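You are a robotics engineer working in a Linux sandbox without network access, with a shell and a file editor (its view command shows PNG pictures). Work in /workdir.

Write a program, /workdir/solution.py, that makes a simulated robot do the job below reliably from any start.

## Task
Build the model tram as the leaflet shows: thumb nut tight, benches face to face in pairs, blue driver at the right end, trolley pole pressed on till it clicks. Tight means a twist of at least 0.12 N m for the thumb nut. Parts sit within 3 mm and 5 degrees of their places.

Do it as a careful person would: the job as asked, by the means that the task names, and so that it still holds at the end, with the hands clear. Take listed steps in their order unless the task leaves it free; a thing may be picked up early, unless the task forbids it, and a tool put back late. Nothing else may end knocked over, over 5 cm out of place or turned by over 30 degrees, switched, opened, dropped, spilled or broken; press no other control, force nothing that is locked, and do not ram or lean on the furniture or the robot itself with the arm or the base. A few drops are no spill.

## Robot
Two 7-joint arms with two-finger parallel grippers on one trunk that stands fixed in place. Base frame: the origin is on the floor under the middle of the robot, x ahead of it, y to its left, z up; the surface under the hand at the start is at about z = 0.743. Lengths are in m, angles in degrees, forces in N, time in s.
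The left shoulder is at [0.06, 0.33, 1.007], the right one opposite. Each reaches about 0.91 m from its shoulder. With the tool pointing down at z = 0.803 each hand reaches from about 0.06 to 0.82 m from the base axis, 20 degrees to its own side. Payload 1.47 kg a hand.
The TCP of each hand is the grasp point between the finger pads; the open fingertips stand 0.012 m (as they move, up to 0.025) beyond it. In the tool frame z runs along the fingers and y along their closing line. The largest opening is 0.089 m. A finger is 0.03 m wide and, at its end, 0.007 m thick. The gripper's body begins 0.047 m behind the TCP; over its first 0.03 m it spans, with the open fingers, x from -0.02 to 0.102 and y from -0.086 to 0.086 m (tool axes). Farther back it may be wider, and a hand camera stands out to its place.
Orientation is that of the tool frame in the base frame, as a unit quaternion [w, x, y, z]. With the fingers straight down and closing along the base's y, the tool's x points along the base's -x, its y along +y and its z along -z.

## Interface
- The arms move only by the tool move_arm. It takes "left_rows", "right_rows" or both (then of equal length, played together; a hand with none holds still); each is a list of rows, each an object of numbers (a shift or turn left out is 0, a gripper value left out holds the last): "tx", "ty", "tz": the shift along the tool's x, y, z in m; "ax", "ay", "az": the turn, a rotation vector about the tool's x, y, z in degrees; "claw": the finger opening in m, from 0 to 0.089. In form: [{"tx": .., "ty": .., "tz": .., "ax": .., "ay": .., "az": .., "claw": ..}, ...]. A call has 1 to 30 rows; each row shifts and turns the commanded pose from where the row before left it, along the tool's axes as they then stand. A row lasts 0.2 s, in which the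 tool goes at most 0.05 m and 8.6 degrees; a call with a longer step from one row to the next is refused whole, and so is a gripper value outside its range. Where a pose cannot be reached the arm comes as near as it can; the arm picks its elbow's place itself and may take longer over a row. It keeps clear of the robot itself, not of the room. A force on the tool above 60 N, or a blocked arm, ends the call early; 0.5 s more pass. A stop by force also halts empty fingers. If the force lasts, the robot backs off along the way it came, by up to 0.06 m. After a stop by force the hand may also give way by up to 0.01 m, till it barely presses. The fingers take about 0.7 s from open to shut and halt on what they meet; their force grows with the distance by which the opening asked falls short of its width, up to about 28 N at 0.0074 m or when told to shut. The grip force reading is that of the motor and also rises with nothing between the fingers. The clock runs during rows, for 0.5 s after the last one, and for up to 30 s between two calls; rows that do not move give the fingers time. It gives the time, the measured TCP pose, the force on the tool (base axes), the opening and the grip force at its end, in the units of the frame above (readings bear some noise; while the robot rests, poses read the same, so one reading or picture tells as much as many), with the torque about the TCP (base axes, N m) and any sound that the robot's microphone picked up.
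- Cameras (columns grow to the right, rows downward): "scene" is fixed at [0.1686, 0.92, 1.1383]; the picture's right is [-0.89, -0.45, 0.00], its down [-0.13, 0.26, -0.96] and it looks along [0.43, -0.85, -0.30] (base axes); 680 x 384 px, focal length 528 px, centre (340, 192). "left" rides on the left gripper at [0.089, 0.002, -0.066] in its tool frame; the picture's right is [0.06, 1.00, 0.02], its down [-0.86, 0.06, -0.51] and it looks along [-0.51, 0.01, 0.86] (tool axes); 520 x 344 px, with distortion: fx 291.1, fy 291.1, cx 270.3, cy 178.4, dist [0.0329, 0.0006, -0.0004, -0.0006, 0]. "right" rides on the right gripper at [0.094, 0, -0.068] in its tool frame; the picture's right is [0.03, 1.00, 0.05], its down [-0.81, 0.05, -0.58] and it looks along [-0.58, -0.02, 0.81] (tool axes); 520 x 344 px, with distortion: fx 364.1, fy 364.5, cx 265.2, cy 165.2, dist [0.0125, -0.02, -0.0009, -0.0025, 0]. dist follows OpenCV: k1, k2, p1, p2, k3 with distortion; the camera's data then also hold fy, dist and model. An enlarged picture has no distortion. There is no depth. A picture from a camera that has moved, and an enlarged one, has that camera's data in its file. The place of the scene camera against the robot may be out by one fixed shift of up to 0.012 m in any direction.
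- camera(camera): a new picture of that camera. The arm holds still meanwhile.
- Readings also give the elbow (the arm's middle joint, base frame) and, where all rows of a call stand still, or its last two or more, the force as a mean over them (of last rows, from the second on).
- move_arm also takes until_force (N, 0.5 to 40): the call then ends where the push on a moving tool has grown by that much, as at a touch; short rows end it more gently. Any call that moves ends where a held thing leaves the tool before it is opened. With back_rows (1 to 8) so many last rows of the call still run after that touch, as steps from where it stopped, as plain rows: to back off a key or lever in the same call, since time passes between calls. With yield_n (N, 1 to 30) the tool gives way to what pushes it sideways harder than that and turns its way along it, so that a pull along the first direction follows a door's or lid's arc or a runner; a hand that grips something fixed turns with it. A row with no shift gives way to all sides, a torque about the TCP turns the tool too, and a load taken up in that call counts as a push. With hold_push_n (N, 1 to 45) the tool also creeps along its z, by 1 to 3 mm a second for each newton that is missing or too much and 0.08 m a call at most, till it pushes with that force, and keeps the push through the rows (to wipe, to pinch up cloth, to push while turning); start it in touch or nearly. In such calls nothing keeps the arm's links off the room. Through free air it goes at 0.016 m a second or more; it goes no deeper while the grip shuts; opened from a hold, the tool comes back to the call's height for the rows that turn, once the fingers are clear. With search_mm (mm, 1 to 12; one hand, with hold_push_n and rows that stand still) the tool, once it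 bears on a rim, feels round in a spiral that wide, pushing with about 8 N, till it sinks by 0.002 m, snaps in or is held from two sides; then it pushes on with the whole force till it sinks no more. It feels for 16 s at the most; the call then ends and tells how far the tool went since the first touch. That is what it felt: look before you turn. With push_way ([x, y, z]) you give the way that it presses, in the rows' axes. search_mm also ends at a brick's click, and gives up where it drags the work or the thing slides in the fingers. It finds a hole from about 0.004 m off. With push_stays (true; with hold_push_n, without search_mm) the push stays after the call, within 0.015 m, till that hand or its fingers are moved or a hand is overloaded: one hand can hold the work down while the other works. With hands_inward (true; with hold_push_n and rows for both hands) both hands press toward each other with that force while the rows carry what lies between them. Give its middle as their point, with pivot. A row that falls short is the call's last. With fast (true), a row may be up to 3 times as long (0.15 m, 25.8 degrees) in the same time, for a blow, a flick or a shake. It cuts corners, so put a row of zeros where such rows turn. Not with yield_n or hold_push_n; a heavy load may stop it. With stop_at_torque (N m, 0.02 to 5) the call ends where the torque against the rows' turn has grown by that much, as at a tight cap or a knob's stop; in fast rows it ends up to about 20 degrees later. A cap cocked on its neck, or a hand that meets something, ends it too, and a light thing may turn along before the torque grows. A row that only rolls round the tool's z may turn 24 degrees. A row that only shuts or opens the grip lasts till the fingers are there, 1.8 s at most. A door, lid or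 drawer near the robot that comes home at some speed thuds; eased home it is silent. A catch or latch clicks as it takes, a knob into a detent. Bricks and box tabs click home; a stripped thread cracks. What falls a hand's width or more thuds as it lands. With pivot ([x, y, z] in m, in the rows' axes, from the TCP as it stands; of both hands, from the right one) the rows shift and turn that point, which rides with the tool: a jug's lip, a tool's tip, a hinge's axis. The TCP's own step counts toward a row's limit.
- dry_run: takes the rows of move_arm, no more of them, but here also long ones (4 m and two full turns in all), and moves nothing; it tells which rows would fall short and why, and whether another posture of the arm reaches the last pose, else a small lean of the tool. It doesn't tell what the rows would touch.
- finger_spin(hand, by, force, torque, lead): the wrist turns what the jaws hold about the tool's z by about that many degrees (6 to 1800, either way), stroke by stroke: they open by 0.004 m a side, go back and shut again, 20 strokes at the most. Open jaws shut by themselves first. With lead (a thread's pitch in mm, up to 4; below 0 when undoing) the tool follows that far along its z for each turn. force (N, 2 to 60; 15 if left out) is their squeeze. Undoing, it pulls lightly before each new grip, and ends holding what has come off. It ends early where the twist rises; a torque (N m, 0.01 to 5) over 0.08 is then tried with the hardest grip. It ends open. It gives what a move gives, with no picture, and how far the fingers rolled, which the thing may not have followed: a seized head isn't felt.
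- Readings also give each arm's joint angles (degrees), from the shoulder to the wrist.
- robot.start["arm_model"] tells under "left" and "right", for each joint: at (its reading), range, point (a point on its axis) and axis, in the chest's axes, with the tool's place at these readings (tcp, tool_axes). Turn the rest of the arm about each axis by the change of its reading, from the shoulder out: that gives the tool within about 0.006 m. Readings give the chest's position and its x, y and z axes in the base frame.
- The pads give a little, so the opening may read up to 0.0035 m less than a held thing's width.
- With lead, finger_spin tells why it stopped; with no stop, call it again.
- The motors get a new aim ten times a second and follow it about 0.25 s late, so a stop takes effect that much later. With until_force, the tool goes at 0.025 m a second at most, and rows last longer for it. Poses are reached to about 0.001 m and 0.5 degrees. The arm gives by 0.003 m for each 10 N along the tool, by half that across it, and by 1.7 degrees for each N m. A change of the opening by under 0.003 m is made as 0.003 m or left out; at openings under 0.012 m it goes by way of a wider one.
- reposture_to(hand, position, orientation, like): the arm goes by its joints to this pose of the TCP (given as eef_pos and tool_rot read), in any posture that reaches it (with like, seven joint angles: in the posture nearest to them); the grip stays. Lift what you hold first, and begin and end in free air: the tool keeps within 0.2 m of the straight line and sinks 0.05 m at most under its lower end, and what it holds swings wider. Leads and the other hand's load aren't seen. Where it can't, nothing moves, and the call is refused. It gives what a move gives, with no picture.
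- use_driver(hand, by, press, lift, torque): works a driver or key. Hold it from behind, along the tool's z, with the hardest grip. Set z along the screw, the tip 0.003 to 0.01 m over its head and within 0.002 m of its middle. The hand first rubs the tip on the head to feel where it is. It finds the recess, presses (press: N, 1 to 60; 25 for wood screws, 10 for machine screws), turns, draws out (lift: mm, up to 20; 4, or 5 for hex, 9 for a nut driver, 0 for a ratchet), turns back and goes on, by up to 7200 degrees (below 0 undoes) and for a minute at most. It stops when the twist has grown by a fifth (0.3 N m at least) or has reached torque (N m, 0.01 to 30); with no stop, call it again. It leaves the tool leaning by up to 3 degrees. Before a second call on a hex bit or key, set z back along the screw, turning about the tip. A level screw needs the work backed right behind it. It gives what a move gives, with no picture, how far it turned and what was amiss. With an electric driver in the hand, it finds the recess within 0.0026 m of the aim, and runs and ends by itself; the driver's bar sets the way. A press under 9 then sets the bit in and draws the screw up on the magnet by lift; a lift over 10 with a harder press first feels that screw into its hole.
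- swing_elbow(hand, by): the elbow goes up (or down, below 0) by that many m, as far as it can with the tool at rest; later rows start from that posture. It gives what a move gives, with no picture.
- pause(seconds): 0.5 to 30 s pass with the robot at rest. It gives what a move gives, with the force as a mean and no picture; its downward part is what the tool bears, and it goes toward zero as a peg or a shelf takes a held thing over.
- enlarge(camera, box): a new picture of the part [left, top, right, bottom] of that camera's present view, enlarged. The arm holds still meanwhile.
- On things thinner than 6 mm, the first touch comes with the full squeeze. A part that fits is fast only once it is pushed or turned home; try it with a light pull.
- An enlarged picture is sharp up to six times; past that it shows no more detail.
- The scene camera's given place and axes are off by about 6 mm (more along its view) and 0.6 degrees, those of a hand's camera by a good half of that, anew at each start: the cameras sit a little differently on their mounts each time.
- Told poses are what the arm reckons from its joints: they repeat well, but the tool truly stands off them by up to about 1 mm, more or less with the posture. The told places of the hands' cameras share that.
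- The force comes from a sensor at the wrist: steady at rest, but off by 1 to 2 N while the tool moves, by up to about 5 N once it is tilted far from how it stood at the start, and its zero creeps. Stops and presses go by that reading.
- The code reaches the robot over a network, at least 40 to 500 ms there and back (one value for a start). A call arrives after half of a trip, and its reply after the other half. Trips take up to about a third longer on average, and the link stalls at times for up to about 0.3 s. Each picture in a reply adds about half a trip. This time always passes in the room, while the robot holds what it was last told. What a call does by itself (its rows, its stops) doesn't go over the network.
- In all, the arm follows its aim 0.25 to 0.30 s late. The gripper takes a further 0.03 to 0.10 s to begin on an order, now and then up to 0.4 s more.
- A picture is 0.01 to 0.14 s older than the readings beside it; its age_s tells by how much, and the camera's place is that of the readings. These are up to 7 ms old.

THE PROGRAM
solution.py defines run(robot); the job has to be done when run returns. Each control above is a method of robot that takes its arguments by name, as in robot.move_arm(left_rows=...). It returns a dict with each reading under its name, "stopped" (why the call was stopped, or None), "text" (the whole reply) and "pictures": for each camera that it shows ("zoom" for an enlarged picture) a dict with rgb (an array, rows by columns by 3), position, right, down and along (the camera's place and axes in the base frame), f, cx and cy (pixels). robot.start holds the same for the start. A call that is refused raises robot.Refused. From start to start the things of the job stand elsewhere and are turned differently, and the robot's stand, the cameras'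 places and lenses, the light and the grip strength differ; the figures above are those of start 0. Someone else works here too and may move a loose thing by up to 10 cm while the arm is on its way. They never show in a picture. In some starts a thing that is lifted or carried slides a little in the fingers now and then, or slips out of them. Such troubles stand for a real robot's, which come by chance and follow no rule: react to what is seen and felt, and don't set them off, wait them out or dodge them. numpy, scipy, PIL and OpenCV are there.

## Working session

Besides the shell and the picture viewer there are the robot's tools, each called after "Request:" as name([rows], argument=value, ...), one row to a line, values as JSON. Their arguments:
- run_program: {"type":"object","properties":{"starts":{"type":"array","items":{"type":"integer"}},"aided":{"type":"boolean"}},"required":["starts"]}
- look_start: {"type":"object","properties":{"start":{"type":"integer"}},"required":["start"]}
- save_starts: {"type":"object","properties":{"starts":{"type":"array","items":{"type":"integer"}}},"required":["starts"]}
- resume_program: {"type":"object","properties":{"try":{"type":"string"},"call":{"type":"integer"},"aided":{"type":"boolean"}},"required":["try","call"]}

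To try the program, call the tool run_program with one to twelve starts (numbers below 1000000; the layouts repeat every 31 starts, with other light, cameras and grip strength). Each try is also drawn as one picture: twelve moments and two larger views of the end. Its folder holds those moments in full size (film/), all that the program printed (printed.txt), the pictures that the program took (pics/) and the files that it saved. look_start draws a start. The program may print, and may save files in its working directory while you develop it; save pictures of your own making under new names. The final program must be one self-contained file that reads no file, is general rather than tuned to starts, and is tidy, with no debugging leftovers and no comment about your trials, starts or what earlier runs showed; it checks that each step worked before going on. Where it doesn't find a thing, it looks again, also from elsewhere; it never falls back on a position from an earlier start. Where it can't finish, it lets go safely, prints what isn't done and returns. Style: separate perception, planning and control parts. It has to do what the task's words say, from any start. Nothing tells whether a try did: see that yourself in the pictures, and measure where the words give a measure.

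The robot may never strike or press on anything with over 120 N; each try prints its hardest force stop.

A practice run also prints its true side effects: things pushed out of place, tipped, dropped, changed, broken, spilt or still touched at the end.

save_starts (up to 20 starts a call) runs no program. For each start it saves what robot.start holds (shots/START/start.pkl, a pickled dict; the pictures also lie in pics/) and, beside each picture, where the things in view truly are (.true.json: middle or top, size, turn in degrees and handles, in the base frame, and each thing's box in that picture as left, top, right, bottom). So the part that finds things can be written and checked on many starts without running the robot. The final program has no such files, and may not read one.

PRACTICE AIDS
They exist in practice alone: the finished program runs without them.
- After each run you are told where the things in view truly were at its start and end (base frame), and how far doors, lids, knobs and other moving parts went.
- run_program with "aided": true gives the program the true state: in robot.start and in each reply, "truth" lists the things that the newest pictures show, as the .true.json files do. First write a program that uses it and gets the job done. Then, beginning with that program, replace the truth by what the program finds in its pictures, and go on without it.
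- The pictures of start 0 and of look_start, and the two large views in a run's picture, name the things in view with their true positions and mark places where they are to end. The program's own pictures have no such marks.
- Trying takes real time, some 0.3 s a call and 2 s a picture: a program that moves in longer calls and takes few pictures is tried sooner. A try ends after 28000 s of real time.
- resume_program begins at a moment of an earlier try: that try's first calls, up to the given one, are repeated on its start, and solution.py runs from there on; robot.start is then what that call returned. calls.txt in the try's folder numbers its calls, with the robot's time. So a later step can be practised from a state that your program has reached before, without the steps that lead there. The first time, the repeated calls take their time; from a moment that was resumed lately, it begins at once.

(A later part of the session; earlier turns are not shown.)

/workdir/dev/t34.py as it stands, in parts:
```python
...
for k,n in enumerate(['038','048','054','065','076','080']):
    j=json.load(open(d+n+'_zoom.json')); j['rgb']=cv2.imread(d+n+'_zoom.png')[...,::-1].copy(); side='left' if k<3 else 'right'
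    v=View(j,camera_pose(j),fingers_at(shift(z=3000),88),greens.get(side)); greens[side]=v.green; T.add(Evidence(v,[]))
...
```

```bash
cd /workdir && cat src/j_job.py && cat src/i_hands.py
```

```text
# ======================================================================================
# The job
# ======================================================================================

class Job:
    """Takes the leaflet's steps in their order, trying each again after a setback."""
    ROUGH_TABLE_LEVEL = 743.0

    def __init__(self, robot):
        self.robot, self.world = robot, World(Table(self.ROUGH_TABLE_LEVEL))
        self.rig = Rig(robot, self.world)
        self.eyes = Eyes(self.rig, self.world)
        self.hands = Hands(self.rig, self.eyes, self.world)
        self.failed, self.is_pole_fixed = [], False

    def build(self):
        self.persist(self.look_around)
        self.persist(self.set_up_plinth)
        self.assemble()

    def assemble(self):
        for seat in SEATS:
            if seat.kind == 'roof':
                self.world.doubt_model()
            self.persist(functools.partial(self.advance, seat))
        self.persist(functools.partial(self.hands.press_on, SEATS[-1]), 5)
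        self.is_pole_fixed = True
        self.world.doubt_model()
        self.persist(functools.partial(self.advance, SEATS[-1]))

    def persist(self, step, tries=40):
        """Repeats a step till it tells that it is done, clearing up after each setback."""
        self.failed, pending, dead_ends = [], [], 0
        for _ in range(tries):
            try:
                if pending:
                    self.recover(pending)
                    pending = []
                if step():
                    return
            except (Setback, self.robot.Refused) as setback:
                print('Setback:', setback)
                pending.append(setback)
                dead_ends += isinstance(setback, Stuck)
            if dead_ends > 2:
                break
        raise GiveUp('a step keeps failing')

    def recover(self, setbacks):
        """Frees the hands, and looks at what may have changed."""
        first, world = setbacks[0], self.world
        lost = [(setback.kind, setback.point) for setback in setbacks if isinstance(setback, Lost)]
        laden = [arm for arm in self.rig.arms.values() if arm.load]
        scenes = [point for _, point in lost] + [arm.carried.middle for arm in laden]
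        unsure = [self.hands.put_away(self.rig.use(arm.side), len(setbacks) > 2) for arm in laden]
        if len(setbacks) > 2 or isinstance(first, Changed):
            return
        if isinstance(first, Stuck):
            unsure += world.distrust(world.of_kind(first.kind))
        elif not lost:
            unsure += world.distrust([plan.body for plan, _ in self.failed[-1:] if plan.body in world.loose])
        if world.model:
            if any(norm((point - world.model['plinth'].middle)[:2]) < 220 for point in scenes):
                world.doubt_model()
            self.eyes.find_model()
        for kind, point in lost + [(body.kind, body.middle) for body in unsure]:
            self.eyes.search(kind, point)

    def look_around(self):
        self.eyes.get_bearings()
        self.eyes.survey()
        return True

    def find(self, kind):
        """The loose parts of a kind."""
        if not self.world.of_kind(kind):
            self.eyes.search_everywhere(kind)
        for rack in self.world.of_kind('rack'):
            self.eyes.examine(rack)
        if not self.world.of_kind(kind):
            raise Stuck(f'no {kind} can be found', kind)
        for body in self.world.of_kind(kind):
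            self.eyes.examine(body)
        return self.world.of_kind(kind)

    def set_up_plinth(self):
        """One move toward having the plinth where both arms can build on it."""
        world, plinth = self.world, self.find('plinth')[0]
        if self.carry_out(plinth_moves(world, plinth)):
            return False
        world.loose.remove(plinth)
        world.model['plinth'], world.reserved = plinth, [plinth_area(plinth.pose)]
        return True

    def inspect(self):
        for part in self.eyes.inspect_model():
            self.eyes.search(part.kind, part.middle)
        return True

    def advance(self, last):
        """One move toward having all parts up to some seat built in; tells whether there was nothing left to do."""
        self.inspect()
        seat = next((seat for seat in SEATS[:SEATS.index(last) + 1] if seat.name not in self.world.model), None)
        if seat:
            self.work_on(seat)
        return seat is None

    def work_on(self, seat):
        world = self.world
        for body in self.find(seat.kind):
            alikes = (body.at(body.pose @ likeness) for likeness in likenesses(seat.kind))
            if seat.kind not in LOOSE_HEIGHTS and any(sits_at(alike, world.place_of(seat)) for alike in alikes):
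                world.loose.remove(body)
                return world.fill(seat)
        if self.is_pole_fixed and seat.kind != 'box':
            raise GiveUp(f'the {seat.name} is out of place, and the trolley pole does not come off again')
        for other in () if self.is_pole_fixed else obstructing(world, seat):
            world.loosen(other)
        if not self.carry_out(next_moves(world, seat), seat):
            raise Stuck(f'there is no way to get at the {seat.kind}', seat.kind)

    def failures(self, plan):
        return sum(old.side == plan.side and norm(gap(tool, plan.tool)) < 12 for old, tool in self.failed)

    def carry_out(self, plans, seat=None):
        """Follows the first plan whose grip has not failed twice, after a look at its part; tells if there is one."""
        plan = next((plan for plan in plans if self.failures(plan) < 2), None)
        if plan and plan.body.examined:
            self.move(plan, seat)
        elif plan:
            self.eyes.examine(plan.body)
        return plan is not None

    def move(self, plan, seat):
        self.failed.append((plan, plan.tool))
        if plan.manner in ('pushing', 'dragging'):
            self.hands.slide(plan)
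            self.eyes.search(plan.body.kind, plan.body.at(plan.goal).middle)
        elif plan.manner == 'drawing':
            self.hands.draw_model(plan)
        elif plan.manner == 'rough':
            self.eyes.search(plan.body.kind, self.hands.put_away(self.hands.take(plan)).middle)
        else:
            self.carry(plan, seat)
            self.failed.pop()

    def carry(self, plan, seat):
        arm = self.hands.take(plan)
        if plan.onward:
            arm, plan = self.hands.hand_over(arm, plan), plan.onward
        if plan.goal is None:
            self.hands.build_in(arm, seat, plan)
        else:
            self.hands.set_down(arm, plan)

    def finish(self):
        """Sets down what is still held, takes both hands clear and tells how the job stands."""
        for arm in sorted(self.rig.arms.values(), key=lambda arm: not arm.load):
            for attempt in range(4):
                with contextlib.suppress(Setback, self.robot.Refused):
                    if arm.load:
                        self.hands.put_away(arm, attempt > 1)
                    self.rig.park(arm)
        for arm in self.rig.arms.values():
            with contextlib.suppress(Setback, self.robot.Refused):
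                self.rig.reach(arm, arm.home)
        missing = [seat.name for seat in SEATS if seat.name not in self.world.model]
        if not self.is_pole_fixed:
            missing.append('pressing the trolley pole on')
        print('Not done: ' + ', '.join(missing) if missing else 'The tram is built.')


def run(robot):
    job = Job(robot)
    try:
        job.build()
    except Exception as reason:  # whatever ends the build, the hands still have to let go and come clear
        print('Giving up:', repr(reason))
    job.finish()


# ======================================================================================
# Control: taking, handing over, setting down and building in
# ======================================================================================

class Hands:
    """Carries out plans, checking each step by touch and by sight."""
    STROKE, PITCH = 240.0, 1.0
    ASTRIDE, SQUARE, OFF_BOTTOM = 9.0, 0.7, 0.5
    PECKS = [0.45 * np.sqrt(k) * apply(turn(Z * 137.5 * k), X)[:2] for k in range(20)]
    PECKS_ASLANT = [(x, 0) for x in (0, 0, 1.1, -1.1, 2.2, -2.2)]

    def __init__(self, rig, eyes, world):
        self.rig, self.eyes, self.world = rig, eyes, world

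    def take(self, plan):
        arm = self._approach(plan, plan.width + SPREAD)
        self._grasp(arm, plan)
        self.world.loose.remove(plan.body)
        arm.follow([shift(z=14) @ arm.aim], 5)
        return arm

    def slide(self, plan):
        arm, way = self._approach(plan, 0), shift(*(plan.goal - plan.body.pose)[:2, 3])
        self._come_down(arm, plan)
        self.world.loose.remove(plan.body)
        if plan.manner == 'pushing':
            arm.feel(way @ arm.pose, 4, 6)
        else:
            arm.bear_down(5, [{}] * 4 + rows_through(arm.aim, [way @ arm.aim], 3))
        self._back_off(arm)

    def draw_model(self, plan):
        arm = self.rig.use(plan.side)
        arm.set_opening(plan.width + SPREAD)
        self.rig.reach(arm, plan.tool @ BACKED_OFF)
        self._grasp(arm, plan)
        start, arm.load = arm.pose, None
        arm.feel(shift(*(plan.goal - plan.body.pose)[:2, 3]) @ start, 4, 15)
        self.world.move_model(plan.body, shift(*(arm.pose - start)[:2, 3]) @ plan.body.pose)
        self._let_go(arm)
        self.eyes.find_model()

    def _approach(self, plan, opening):
        """Brings a hand before the body of a plan and takes a last look at that; returns the arm."""
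        arm, expected = self.rig.use(plan.side), plan.tool
        arm.set_opening(opening)
        self.rig.reach(arm, expected @ BACKED_OFF)
        self.eyes.locate(arm, plan.body)
        if norm(gap(plan.tool, expected)) > 7:
            raise Changed(f'the {plan.body.kind} lies a little differently')
        return arm

    def _come_down(self, arm, plan):
        tool = plan.tool
        arm.settle(tool @ BACKED_OFF, 1)
        touched = arm.feel(tool @ shift(z=-5), 5) or arm.feel(tool, 1.5)
        if touched and norm(gap(arm.pose, tool)[:3]) > 3:
            self._back_off(arm)
            raise Setback(f'the fingers met something on their way to the {plan.body.kind}')
        if touched:
            arm.follow([shift(z=1.5) @ arm.aim])

    def _grasp(self, arm, plan):
        body, tool = plan.body, plan.tool
        self._come_down(arm, plan)
        arm.set_opening(0)
        arm.width = max(arm.opening, 4) if plan.manner == 'rough' else plan.width
        if not arm.holds():
            self._let_go(arm)
            raise Setback(f'the fingers did not close on the {body.kind}')
        nominal = inv(plan.grip)
        arm.load = body.at(nudge(nominal, gap(inv(arm.pose) @ tool, np.eye(4)) * (1, 0, 1, 0, 1, 0), np.zeros(3)))
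        arm.load.examined = True

    def _back_off(self, arm):
        arm.follow([within_reach(arm.aim @ BACKED_OFF, arm.side)], 12)

    def _let_go(self, arm):
        arm.load = None
        arm.set_opening(arm.width + 10)
        self._back_off(arm)

    def hand_over(self, giver, plan):
        """Lets the other hand take the held part, and returns that arm."""
        onward, taker = plan.onward, self.rig.arms[plan.onward.side]
        self.eyes.check_load(giver, [giver.picture(giver.carried.surroundings(10))])
        self.rig.reach(giver, plan.goal @ inv(giver.load.pose))
        taker.set_opening(onward.width + SPREAD)
        self.rig.reach(taker, giver.carried.pose @ onward.grip @ BACKED_OFF, [giver.hand, giver.carried])
        views = [arm.picture(giver.carried.surroundings(10)) for arm in (giver, taker)]
        views[1].fingers += views[0].fingers
        self.eyes.check_load(giver, views)
        self._grasp(taker, replace(onward, body=giver.carried))
        self._let_go(giver)
        giver.follow([STEP_ASIDE[giver.side] @ giver.aim])
        self.rig.park(giver)
        self.eyes.check_load(taker, [taker.picture(taker.carried.surroundings(5))], HANDED_OVER)
        return taker

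    def set_down(self, arm, plan):
        """Stands the held part on the table; if it was turned over, it will be looked at again."""
        goal = plan.goal
        self.rig.reach(arm, shift(z=22) @ goal @ inv(arm.load.pose))
        self.eyes.check_load(arm, [arm.picture(arm.carried.surroundings(10))])
        arm.settle(shift(z=10) @ goal @ inv(arm.load.pose), 1)
        body = self._lower(arm, goal)
        body.examined = True
        if goal[2, :3] @ plan.body.pose[2, :3] < 0.999:
            self.eyes.doubt(body)

    def put_away(self, arm, on_the_spot=False):
        """Frees a hand of a part that may have turned in it, feeling its way down from well above the table."""
        arm.load.examined = False
        if not on_the_spot:
            goals = Planner(self.world, arm.carried).set_downs(arm)
            self.rig.reach_any(arm, (shift(z=40) @ goal @ inv(arm.load.pose) for goal in goals))
        return self._lower(arm, shift(z=self.world.table.level - arm.carried.hull[:, 2].min()) @ arm.carried.pose)

    def _lower(self, arm, goal):
        arm.feel(shift(z=-5) @ goal @ inv(arm.load.pose), 1.5, 3)
        body = arm.load.at(shift(*(arm.carried.pose - goal)[:2, 3]) @ goal)
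        self.world.note(body)
        self._let_go(arm)
        return body

    def build_in(self, arm, seat, plan):
        """Brings the held part over its seat, lowers it in and lets go."""
        if seat.kind == 'pole':
            self.rig.listen()
        likeness = inv(plan.ending)
        arm.load.pose = arm.load.pose @ likeness
        self.rig.reach_any(arm, easiest_first(lookouts(self.world, seat) @ inv(arm.load.pose), arm.side))
        self.eyes.line_up(arm, seat, True)
        if not is_grip_usable(seat.kind, gap(arm.load.pose, inv(plan.grip) @ likeness)):
            raise Setback(f'the {seat.name} slid too far in the fingers')
        entry = best_entry(arm, self.world.place_of(seat))
        hover = self._tool_over(arm, seat, seat.depth + 4, slanted(entry, (-1.5, -1.5)))
        arm.settle(shift(z=arm.pose[2, 3] - hover[2, 3]) @ hover, 1)
        if arm.feel(hover, 4):
            raise Setback(f'the {seat.name} met something above its place')
        self._insert(arm, seat, entry)
        if seat.kind == 'nut':
            return self._tighten(arm, seat)
        self.world.fill(seat)
        self.world.unchecked.append(seat)
        self._let_go(arm)
        if seat.kind == 'pole' and not self.rig.clicked:
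            self.eyes.check_heading(arm, seat)
        self.eyes.check_seated(arm, seat)
        self.world.unchecked.remove(seat)

    def _tool_over(self, arm, seat, height, slant=np.eye(4)):
        return shift(z=height) @ self.world.place_of(seat) @ slant @ inv(arm.load.pose)

    def _height(self, arm, seat):
        return arm.carried.pose[2, 3] - self.world.place_of(seat)[2, 3]

    def _insert(self, arm, seat, entry):
        """Lowers the part till it bears, at slightly different spots till it sinks as far as it goes without force."""
        for attempt, (x, y) in enumerate(self.PECKS_ASLANT if entry else self.PECKS):
            if entry or attempt % 5 == 0:
                self.eyes.line_up(arm, seat, False)
            if entry:
                self._slip_in(arm, seat, entry, 2.5 if attempt else 1.5, shift(x, y))
            else:
                arm.settle(self._tool_over(arm, seat, seat.depth + 3, shift(x, y)), 2)
            arm.feel(self._tool_over(arm, seat, 3 if seat.kind == 'pole' else -5, shift(x, y)), 1.5)
            if self._height(arm, seat) < LOOSE_HEIGHTS.get(seat.kind, 0) + 2.7:
                return
            arm.follow([shift(z=4) @ arm.aim])
            if entry and attempt in (0, 3):
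                self._feel_rim(arm, seat)
        raise Setback(f'the {seat.name} does not go in')

    def _feel_rim(self, arm, seat):
        """Stands the held part on the rim of its pocket, to learn how far it has slid along the fingers."""
        aside = shift(y=2.5)
        arm.follow([shift(z=4) @ arm.aim])
        arm.settle(self._tool_over(arm, seat, self._height(arm, seat), aside), 1)
        if arm.feel(self._tool_over(arm, seat, 0, aside), 1.5):
            arm.load.pose = inv(arm.pose) @ shift(z=seat.depth - self._height(arm, seat)) @ arm.carried.pose
        arm.follow([shift(z=4) @ arm.aim])

    def _slip_in(self, arm, seat, entry, leeway, aside):
        """Dips a corner of the foot into its pocket, then slides it to each wall in turn and rights it there."""
        offsets, shares = [-leeway, -leeway], [1, 1]
        slants = [aside @ slanted(entry, offsets)]
        dipped = self._tool_over(arm, seat, 0, slants[0])
        arm.settle(shift(z=seat.depth + 2.5) @ dipped, 1)
        arm.feel(shift(z=self.OFF_BOTTOM) @ dipped, 1.2, 3)
        height = max(self.OFF_BOTTOM, arm.pose[2, 3] - dipped[2, 3] - 1)
        for k in range(len(entry)):
            for offsets[k], shares[k] in ((leeway / 2, 1), (leeway, 0), (0, 0)):
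                slants.append(aside @ slanted(entry, offsets, shares))
        arm.follow([nudge(self._tool_over(arm, seat, height, slant), arm.offset) for slant in slants], 1)

    def _tighten(self, arm, seat):
        """Screws the nut tight while the other hand keeps the plinth from turning along."""
        helper = self._hold_down(arm)
        if self._screw_down(arm, seat):
            self.world.fill(seat)
            with contextlib.suppress(Setback):
                self._square_floor(arm, helper)
        with contextlib.suppress(Setback):
            self._let_go(arm)
            helper.follow([shift(z=10) @ helper.aim], 5)
            self._back_off(helper)
            self.rig.park(arm)
            self.eyes.find_model()
        if seat.name not in self.world.model:
            raise GiveUp('the thumb nut does not get tight')

    def _hold_down(self, turning):
        helper = self.rig.arms[OTHER[turning.side]]
        helper.set_opening(0)
        tools = holding_down(self.world, helper.side)
        self.rig.reach_any(helper, (shift(z=10) @ tool @ BACKED_OFF for tool in tools), [turning.hand])
        helper.settle(helper.aim @ inv(BACKED_OFF), 1)
        if not helper.feel(shift(z=-16) @ helper.pose, 1.5):
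            raise Setback('the plinth was not felt')
        helper.bear_down(14, [{}] * 12, push_stays=True)
        return helper

    def _screw_down(self, arm, seat):
        """Turns the nut down its post stroke by stroke, and tells whether it got tight."""
        height = min(self._height(arm, seat), LOOSE_HEIGHTS['nut'])
        for _ in range(20):
            with contextlib.suppress(Setback):
                arm.set_opening(arm.width + 10)
                arm.twist(30 * round((arm.roll - self.STROKE / 2) / 30), 23)
                way = self.world.place_of(seat)[:3, 3] + Z * height - arm.carried.pose[:3, 3]
                arm.settle(shift(*way) @ arm.pose, 1)
                roll, unloaded = arm.roll, arm.torque[2]
                arm.set_opening(0)
                arm.twist(self.STROKE, 6 if height < 1.5 else 20, stop_at_torque=0.12)
                height = max(0.0, height - self.PITCH * (roll - arm.roll) / 360)
                if height < 2.5 and (arm.stopped or arm.torque[2] - unloaded > 0.08) \
                        and self._draw_tight(arm, unloaded):
                    return True
        return False

    def _draw_tight(self, arm, unloaded):
        """Turns on in small steps till the nut bears a twist well over the one asked for, as read at rest."""
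        for twist in np.linspace(0.2, 0.15, 20):
            if arm.roll < -140:
                break
            arm.twist(4, 2)
            if arm.torque[2] - unloaded > twist:
                return True
        return False

    def _square_floor(self, arm, helper):
        """Turns the floor back in line with the plinth if screwing has skewed it, and draws the nut tight again."""
        floor, (grips, _), on_nut = self.world.model['floor'], seating_grips('floor'), arm.pose
        grip = min(grips.poses, key=lambda grip: abs(Posture(floor.pose @ grip, arm.side).roll))
        plan, arm.load = Plan(0, arm.side, floor, grip, grips.widths[0]), None
        arm.set_opening(plan.width + SPREAD)
        arm.twist(arm.roll - Posture(plan.tool, arm.side).roll, 23)
        skew = self.eyes.floor_skew(arm, helper)
        if abs(skew) < self.SQUARE:
            return
        self._come_down(arm, plan)
        for give in (0.3, 0.6, 0.9):
            if abs(skew) > self.SQUARE:
                arm.settle(plan.tool, 1)
                arm.set_opening(0)
                arm.twist(skew + np.sign(skew) * give, 1)
                arm.set_opening(plan.width + SPREAD)
                skew = self.eyes.floor_skew(arm, helper)
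        flats = 30 * round(heading((inv(on_nut) @ arm.pose)[:, 0]) / 30)
        arm.settle(shift(*(floor.pose - on_nut)[:2, 3]) @ on_nut @ turn(Z * flats), 1)
        unloaded = arm.torque[2]
        arm.set_opening(0)
        self._draw_tight(arm, unloaded)

    def press_on(self, seat):
        """Presses the pole with the fingertips astride its rod, and tells whether it has clicked."""
        if self.rig.clicked:
            return True
        top = self.world.place_of(seat) @ shift(z=POLE_BASE_HEIGHT + tip_length(self.ASTRIDE))
        tools = np.array([top @ turn(Z * flip) @ DOWN for flip in (0, 180)])
        arms = list(self.rig.arms.values())
        costs = np.array([[Posture(tool, arm.side).strain + norm(gap(tool, arm.pose)) / 100 for tool in tools]
                          for arm in arms])
        which, flip = np.unravel_index(costs.argmin(), costs.shape)
        arm, tool = self.rig.use(arms[which].side), tools[flip]
        self.rig.reach(arm, tool @ BACKED_OFF)
        arm.settle(shift(z=20) @ tool, 2)
        arm.set_opening(self.ASTRIDE)
        if not arm.feel(shift(z=-8) @ tool, 1.5):
            raise Setback('the trolley pole was not felt')
        arm.press_till_click((12, 20, 28, 36, 45, 45))
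        self._back_off(arm)
        return self.rig.clicked
```

```bash
cd /workdir && cat dev/sheet.py; awk '$2>1380' runs/070_start219/calls.txt | grep -v dry_run | awk '{printf "%s:%s:%s ", $1,$2,substr($4,1,3)}' | head -c 7000; echo; ls runs/070_start219/pics | wc -l
```

```text
import sys,glob,os,cv2,numpy as np
run,lo,hi=sys.argv[1],int(sys.argv[2]),int(sys.argv[3]); W=int(sys.argv[4]) if len(sys.argv)>4 else 400; H=W*344//520; C=1600//W
fs=sorted((int(os.path.basename(f).split('_')[0]),f) for f in glob.glob(f'/workdir/runs/{run}/pics/*.png'))
ims=[]
for n,f in fs:
    if not lo<=n<=hi: continue
    im=cv2.imread(f); s=min(W/im.shape[1],H/im.shape[0]); im=cv2.resize(im,None,fx=s,fy=s,interpolation=cv2.INTER_AREA)[:H,:W]
    c=np.zeros((H,W,3),np.uint8); c[:im.shape[0],:im.shape[1]]=im; cv2.putText(c,str(n),(5,20),0,.7,(255,255,255),2); ims.append(c)
while len(ims)%C: ims.append(ims[0]*0)
cv2.imwrite('/workdir/dev/v/a.png',np.vstack([np.hstack(ims[i:i+C]) for i in range(0,len(ims),C)]))
878:1380.7:mov 879:1381.9:mov 880:1383.3:mov 882:1387.2:mov 883:1388.8:mov 884:1388.9:enl 886:1392.7:mov 887:1392.8:enl 889:1396.9:mov 890:1398.1:mov 891:1398.2:enl 893:1402.3:mov 894:1403.5:mov 895:1403.6:enl 897:1412.0:mov 898:1412.0:enl 899:1412.5:enl 901:1417.3:mov 902:1419.0:mov 904:1422.9:mov 905:1424.5:mov 906:1424.5:enl 907:1424.6:enl 908:1424.7:enl 910:1428.6:mov 911:1430.4:mov 912:1430.4:enl 913:1430.5:enl 914:1430.6:enl 916:1435.4:mov 917:1436.7:mov 919:1437.8:mov 920:1439.5:rep 921:1443.7:mov 922:1445.2:mov 923:1445.3:enl 925:1449.5:mov 926:1450.7:mov 927:1450.8:enl 929:1454.9:mov 930:1456.1:mov 931:1456.2:enl 933:1474.2:mov 934:1475.4:mov 935:1476.8:mov 937:1480.8:mov 938:1482.5:rep 939:1484.9:mov 940:1485.0:enl 941:1486.7:mov 942:1489.1:mov 943:1490.5:mov 944:1491.7:mov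 945:1493.1:mov 947:1498.4:mov 948:1500.0:rep 949:1501.8:mov 950:1501.8:enl 951:1503.7:mov 952:1506.0:mov 953:1507.0:mov 954:1508.7:mov 956:1512.5:mov 957:1514.7:mov 959:1518.8:mov 960:1520.4:mov 961:1520.5:enl 963:1524.6:mov 964:1525.8:mov 965:1525.9:enl 967:1530.0:mov 968:1531.3:mov 969:1531.3:enl 970:1537.0:mov 972:1540.9:mov 973:1542.5:mov 974:1542.5:enl 975:1544.3:mov 976:1546.5:mov 977:1547.9:mov 978:1548.9:mov 979:1550.3:mov 981:1554.8:mov 982:1556.0:mov 983:1556.1:enl 984:1556.2:enl 986:1560.8:mov 987:1563.1:mov 988:1570.0:mov 989:1571.0:mov 990:1572.6:mov 992:1576.6:mov 993:1577.9:mov 994:1579.1:mov 996:1583.0:mov 997:1584.2:mov 998:1584.2:enl 1000:1589.2:mov 1001:1589.2:enl 1003:1595.1:mov 1004:1596.3:mov 1005:1596.4:enl 1007:1602.1:mov 1008:1603.7:mov 1009:1603.8:enl 1010:1604.2:enl 1011:1610.2:enl 1012:1614.6:enl 1014:1620.4:mov 1015:1621.8:mov 1016:1623.0:mov 1018:1626.9:mov 1019:1627.9:mov 1020:1628.0:enl 1021:1628.5:enl 1023:1634.2:mov 1024:1635.2:mov 1026:1639.0:mov 1027:1640.8:mov 1028:1640.9:enl 1029:1641.0:enl 1030:1641.0:enl 1032:1645.0:mov 1033:1646.8:mov 1034:1646.8:enl 1035:1646.9:enl 1036:1647.0:enl 1038:1650.5:mov 1039:1650.6:enl 1041:1655.5:mov 1042:1655.6:enl 1044:1661.3:mov 1045:1662.6:mov 1046:1662.6:enl 1048:1668.4:mov 1049:1669.8:mov 1050:1669.8:enl 1052:1673.8:mov 1053:1675.6:mov 1054:1675.6:enl 1056:1680.0:mov 1057:1681.8:mov 1058:1681.9:enl 1060:1685.8:mov 1061:1687.7:mov 1062:1687.7:enl 1064:1691.8:mov 1065:1693.5:mov 1066:1693.5:enl 1067:1693.9:enl 1068:1696.3:enl 1069:1698.5:enl 1071:1702.2:mov 1072:1702.2:enl 1074:1706.4:mov 1075:1707.6:mov 1076:1707.6:enl 1078:1711.8:mov 1079:1713.0:mov 1080:1713.0:enl 1082:1724.7:mov 1083:1728.1:mov 1084:1728.2:enl 1085:1728.6:enl 1086:1729.9:enl 1087:1731.2:enl 1088:1731.6:enl 1089:1732.1:enl 1090:1732.5:enl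 1092:1736.8:mov 1093:1737.8:mov 1095:1741.8:mov 1096:1743.3:mov 1097:1743.3:enl 1099:1747.5:mov 1100:1748.7:mov 1101:1748.7:enl 1103:1752.9:mov 1104:1754.1:mov 1105:1754.2:enl 1107:1762.4:mov 1108:1766.2:mov 1109:1766.3:enl 1111:1770.4:mov 1112:1771.6:mov 1113:1771.7:enl 1115:1775.8:mov 1116:1777.0:mov 1117:1777.1:enl 1119:1785.0:mov 1120:1786.1:mov 1122:1790.2:mov 1123:1790.2:enl 1124:1790.6:enl 1125:1791.7:enl 1126:1792.9:enl 1128:1797.1:mov 1130:1801.2:mov 1131:1803.0:mov 1132:1803.0:enl 1134:1807.2:mov 1135:1808.4:mov 1136:1808.4:enl 1138:1812.5:mov 1139:1813.8:mov 1140:1813.8:enl 1142:1822.4:mov 1143:1826.2:mov 1144:1826.3:enl 1146:1830.4:mov 1147:1831.6:mov 1148:1831.7:enl 1150:1835.8:mov 1151:1837.0:mov 1152:1837.1:enl 1154:1846.3:mov 1155:1849.0:rep 1156:1850.6:mov 1158:1854.5:mov 1159:1854.6:enl 1160:1855.0:enl 1161:1856.2:enl 1162:1857.0:enl 1164:1861.2:mov 1165:1863.0:mov 1166:1863.1:enl 1168:1867.2:mov 1169:1868.5:mov 1170:1868.5:enl 1172:1872.6:mov 1173:1873.8:mov 1174:1873.9:enl 1175:1879.1:mov 1177:1882.0:mov 1178:1882.0:enl 1179:1883.7:mov 1180:1886.2:mov 1181:1887.6:mov 1182:1889.1:mov 1183:1890.5:mov 1185:1895.2:mov 1186:1895.3:enl 1187:1897.9:mov 1188:1899.2:mov 1189:1899.2:enl 1190:1900.8:mov 1191:1902.2:mov 1192:1904.7:mov 1193:1905.7:mov 1194:1907.3:mov 1195:1907.4:enl 1197:1911.4:mov 1198:1912.8:mov 1200:1916.7:mov 1201:1918.3:mov 1202:1918.4:enl 1204:1922.5:mov 1205:1923.7:mov 1206:1923.7:enl 1208:1927.8:mov 1209:1929.0:mov 1210:1929.1:enl 1211:1943.4:mov 1213:1947.2:mov 1214:1949.6:mov 1215:1949.7:enl 1216:1951.4:mov 1217:1953.8:mov 1218:1955.2:mov 1219:1956.2:mov 1220:1957.6:mov 1222:1960.9:mov 1223:1961.0:enl 1224:1962.7:mov 1225:1965.5:mov 1226:1966.5:mov 1227:1968.1:mov 1228:1972.7:mov 1230:1974.6:mov 1231:1974.7:enl 1232:1976.4:mov 1233:1978.6:mov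 1234:1980.0:mov 1235:1981.0:mov 1236:1982.4:mov 1238:1988.5:mov 1239:1988.6:enl 1240:1988.7:enl 1241:1990.6:mov 1242:1992.6:mov 1243:1992.6:enl 1244:1992.7:enl 1245:1994.4:mov 1246:1996.4:mov 1247:2001.6:mov 1248:2003.0:mov 1249:2004.0:mov 1250:2005.6:mov 1251:2005.7:enl 1253:2013.8:mov 1254:2016.0:mov 1255:2017.0:mov 1257:2020.9:mov 1258:2022.3:mov 1259:2022.4:enl 1260:2024.1:mov 1261:2026.5:mov 1262:2028.0:mov 1263:2029.3:mov 1264:2030.7:mov 1266:2037.4:mov 1267:2038.6:mov 1268:2041.0:mov 1269:2041.1:enl 1270:2042.6:mov 1271:2045.5:mov 1272:2046.5:mov 1273:2048.1:mov 1275:2052.0:mov 1276:2054.4:mov 1277:2055.7:mov 1279:2059.6:mov 1280:2061.2:mov 1281:2061.2:enl 1283:2065.4:mov 1284:2066.6:mov 1285:2066.6:enl 1287:2070.7:mov 1288:2071.9:mov 1289:2072.0:enl 1290:2077.5:mov 1292:2081.3:mov 1293:2081.4:enl 1294:2083.1:mov 1295:2085.5:mov 1296:2086.9:mov 1297:2088.0:mov 1298:2089.4:mov 1300:2093.4:mov 1301:2093.5:enl 1302:2093.6:enl 1303:2095.5:mov 1304:2097.5:mov 1305:2097.6:enl 1306:2097.7:enl 1307:2099.4:mov 1308:2101.3:mov 1309:2106.5:mov 1310:2107.9:mov 1311:2108.9:mov 1312:2110.6:mov 1313:2110.6:enl 1314:2112.0:mov 1316:2115.9:mov 1317:2118.9:mov 1318:2119.0:enl 1320:2123.1:mov 1321:2124.3:mov 1322:2124.4:enl 1324:2128.5:mov 1325:2129.7:mov 1326:2129.7:enl 1327:2148.1:mov 1329:2152.0:mov 1330:2153.1:mov 1331:2153.2:enl 1332:2154.8:mov 1333:2157.2:mov 1334:2158.7:mov 1335:2159.7:mov 1336:2161.1:mov 1338:2165.2:mov 1339:2165.2:enl 1340:2166.7:mov 1341:2169.4:mov 1342:2170.4:mov 1343:2172.1:mov 1344:2174.2:mov 1346:2177.5:mov 1347:2180.7:mov 1348:2182.3:mov 1349:2182.3:enl 1350:2184.0:mov 1351:2186.2:mov 1352:2188.0:mov 1353:2189.0:mov 1354:2190.2:mov 1355:2191.6:mov 1356:2191.6:enl 1358:2196.8:mov 1359:2202.8:mov 1360:2203.6:mov 1362:2204.7:mov 1363:2206.5:rep 1364:2210.5:mov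 1365:2213.9:mov 1366:2213.9:enl 1367:2214.0:enl 1368:2215.6:mov 1369:2218.0:mov 1370:2219.4:mov 1371:2220.6:mov 1372:2221.6:mov 1373:2223.2:mov 1374:2225.2:mov 1376:2229.1:mov 1377:2230.9:mov 1378:2231.0:enl 1380:2234.8:mov 1381:2234.8:enl 1382:2234.9:enl 1383:2236.8:mov 1384:2238.2:mov 1385:2238.3:enl 1386:2238.3:enl 1387:2240.0:mov 1388:2241.4:mov 1389:2243.2:mov 1390:2244.2:mov 1391:2245.8:mov 1392:2245.9:enl 1393:2247.1:mov 1395:2251.0:mov 1396:2254.4:mov 1397:2254.4:enl 1398:2256.2:mov 1399:2258.6:mov 1400:2260.0:mov 1401:2261.0:mov 1402:2262.4:mov 1404:2264.3:mov 1405:2264.3:enl 1406:2264.4:enl 1407:2266.1:mov 1408:2267.7:mov 1409:2267.8:enl 1410:2267.8:enl 1411:2269.5:mov 1412:2270.9:mov 1413:2272.7:mov 1414:2273.7:mov 1415:2275.3:mov 1416:2275.4:enl 1417:2275
662
```

```bash
cd /workdir && python3 dev/sheet.py 070_start219 884 1046 320
```

```text
(no output)
```

View /workdir/dev/v/a.png

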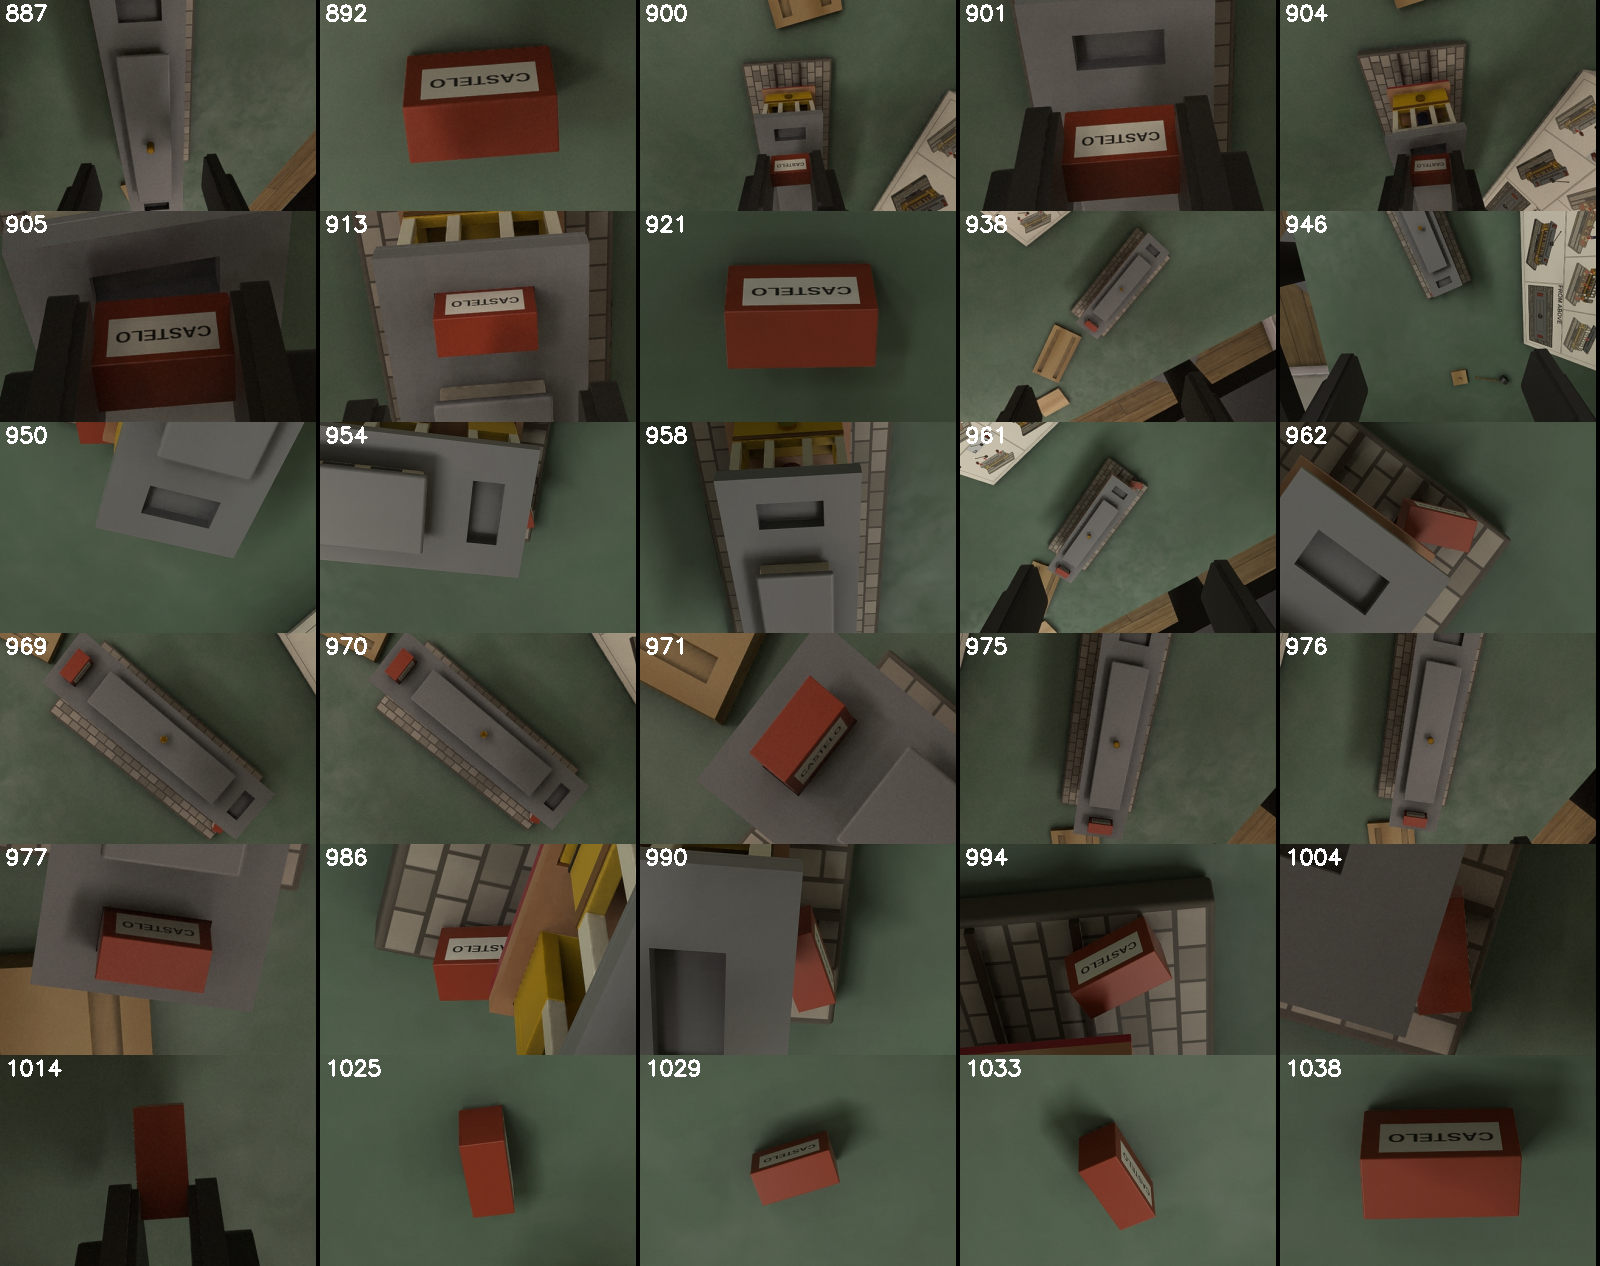

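```bash
cd /workdir && ls runs/070_start219/pics/*.png | sed 's/.*\///' | sort -n | tail -150 | tr '\n' ' ' | sed 's/_zoom.png//g'; python3 dev/sheet.py 070_start219 1040 1300 320
```

```text
881 887 892 900 901 904 905 913 921 938 946 950 954 958 961 962 969 970 971 975 976 977 986 990 994 1004 1014 1025 1029 1033 1038 1048 1049 1063 1066 1070 1074 1075 1076 1077 1085 1086 1094 1095 1096 1100 1101 1102 1105 1108 1112 1116 1120 1124 1128 1132 1133 1134 1135 1138 1142 1146 1151 1152 1153 1154 1155 1156 1157 1164 1168 1172 1176 1180 1184 1190 1191 1192 1193 1199 1203 1208 1212 1216 1220 1227 1228 1229 1230 1234 1238 1242 1246 1254 1257 1263 1271 1275 1279 1284 1292 1300 1308 1309 1312 1313 1320 1329 1339 1351 1355 1359 1363 1371 1372 1375 1376 1383 1388 1393 1397 1402 1410 1420 1427 1437 1438 1449 1452 1453 1457 1458 1464 1469 1477 1478 1481 1482 1488 1489 1502 1503 1504 1505 1506 1510 1511 1512 1513 1514 
```

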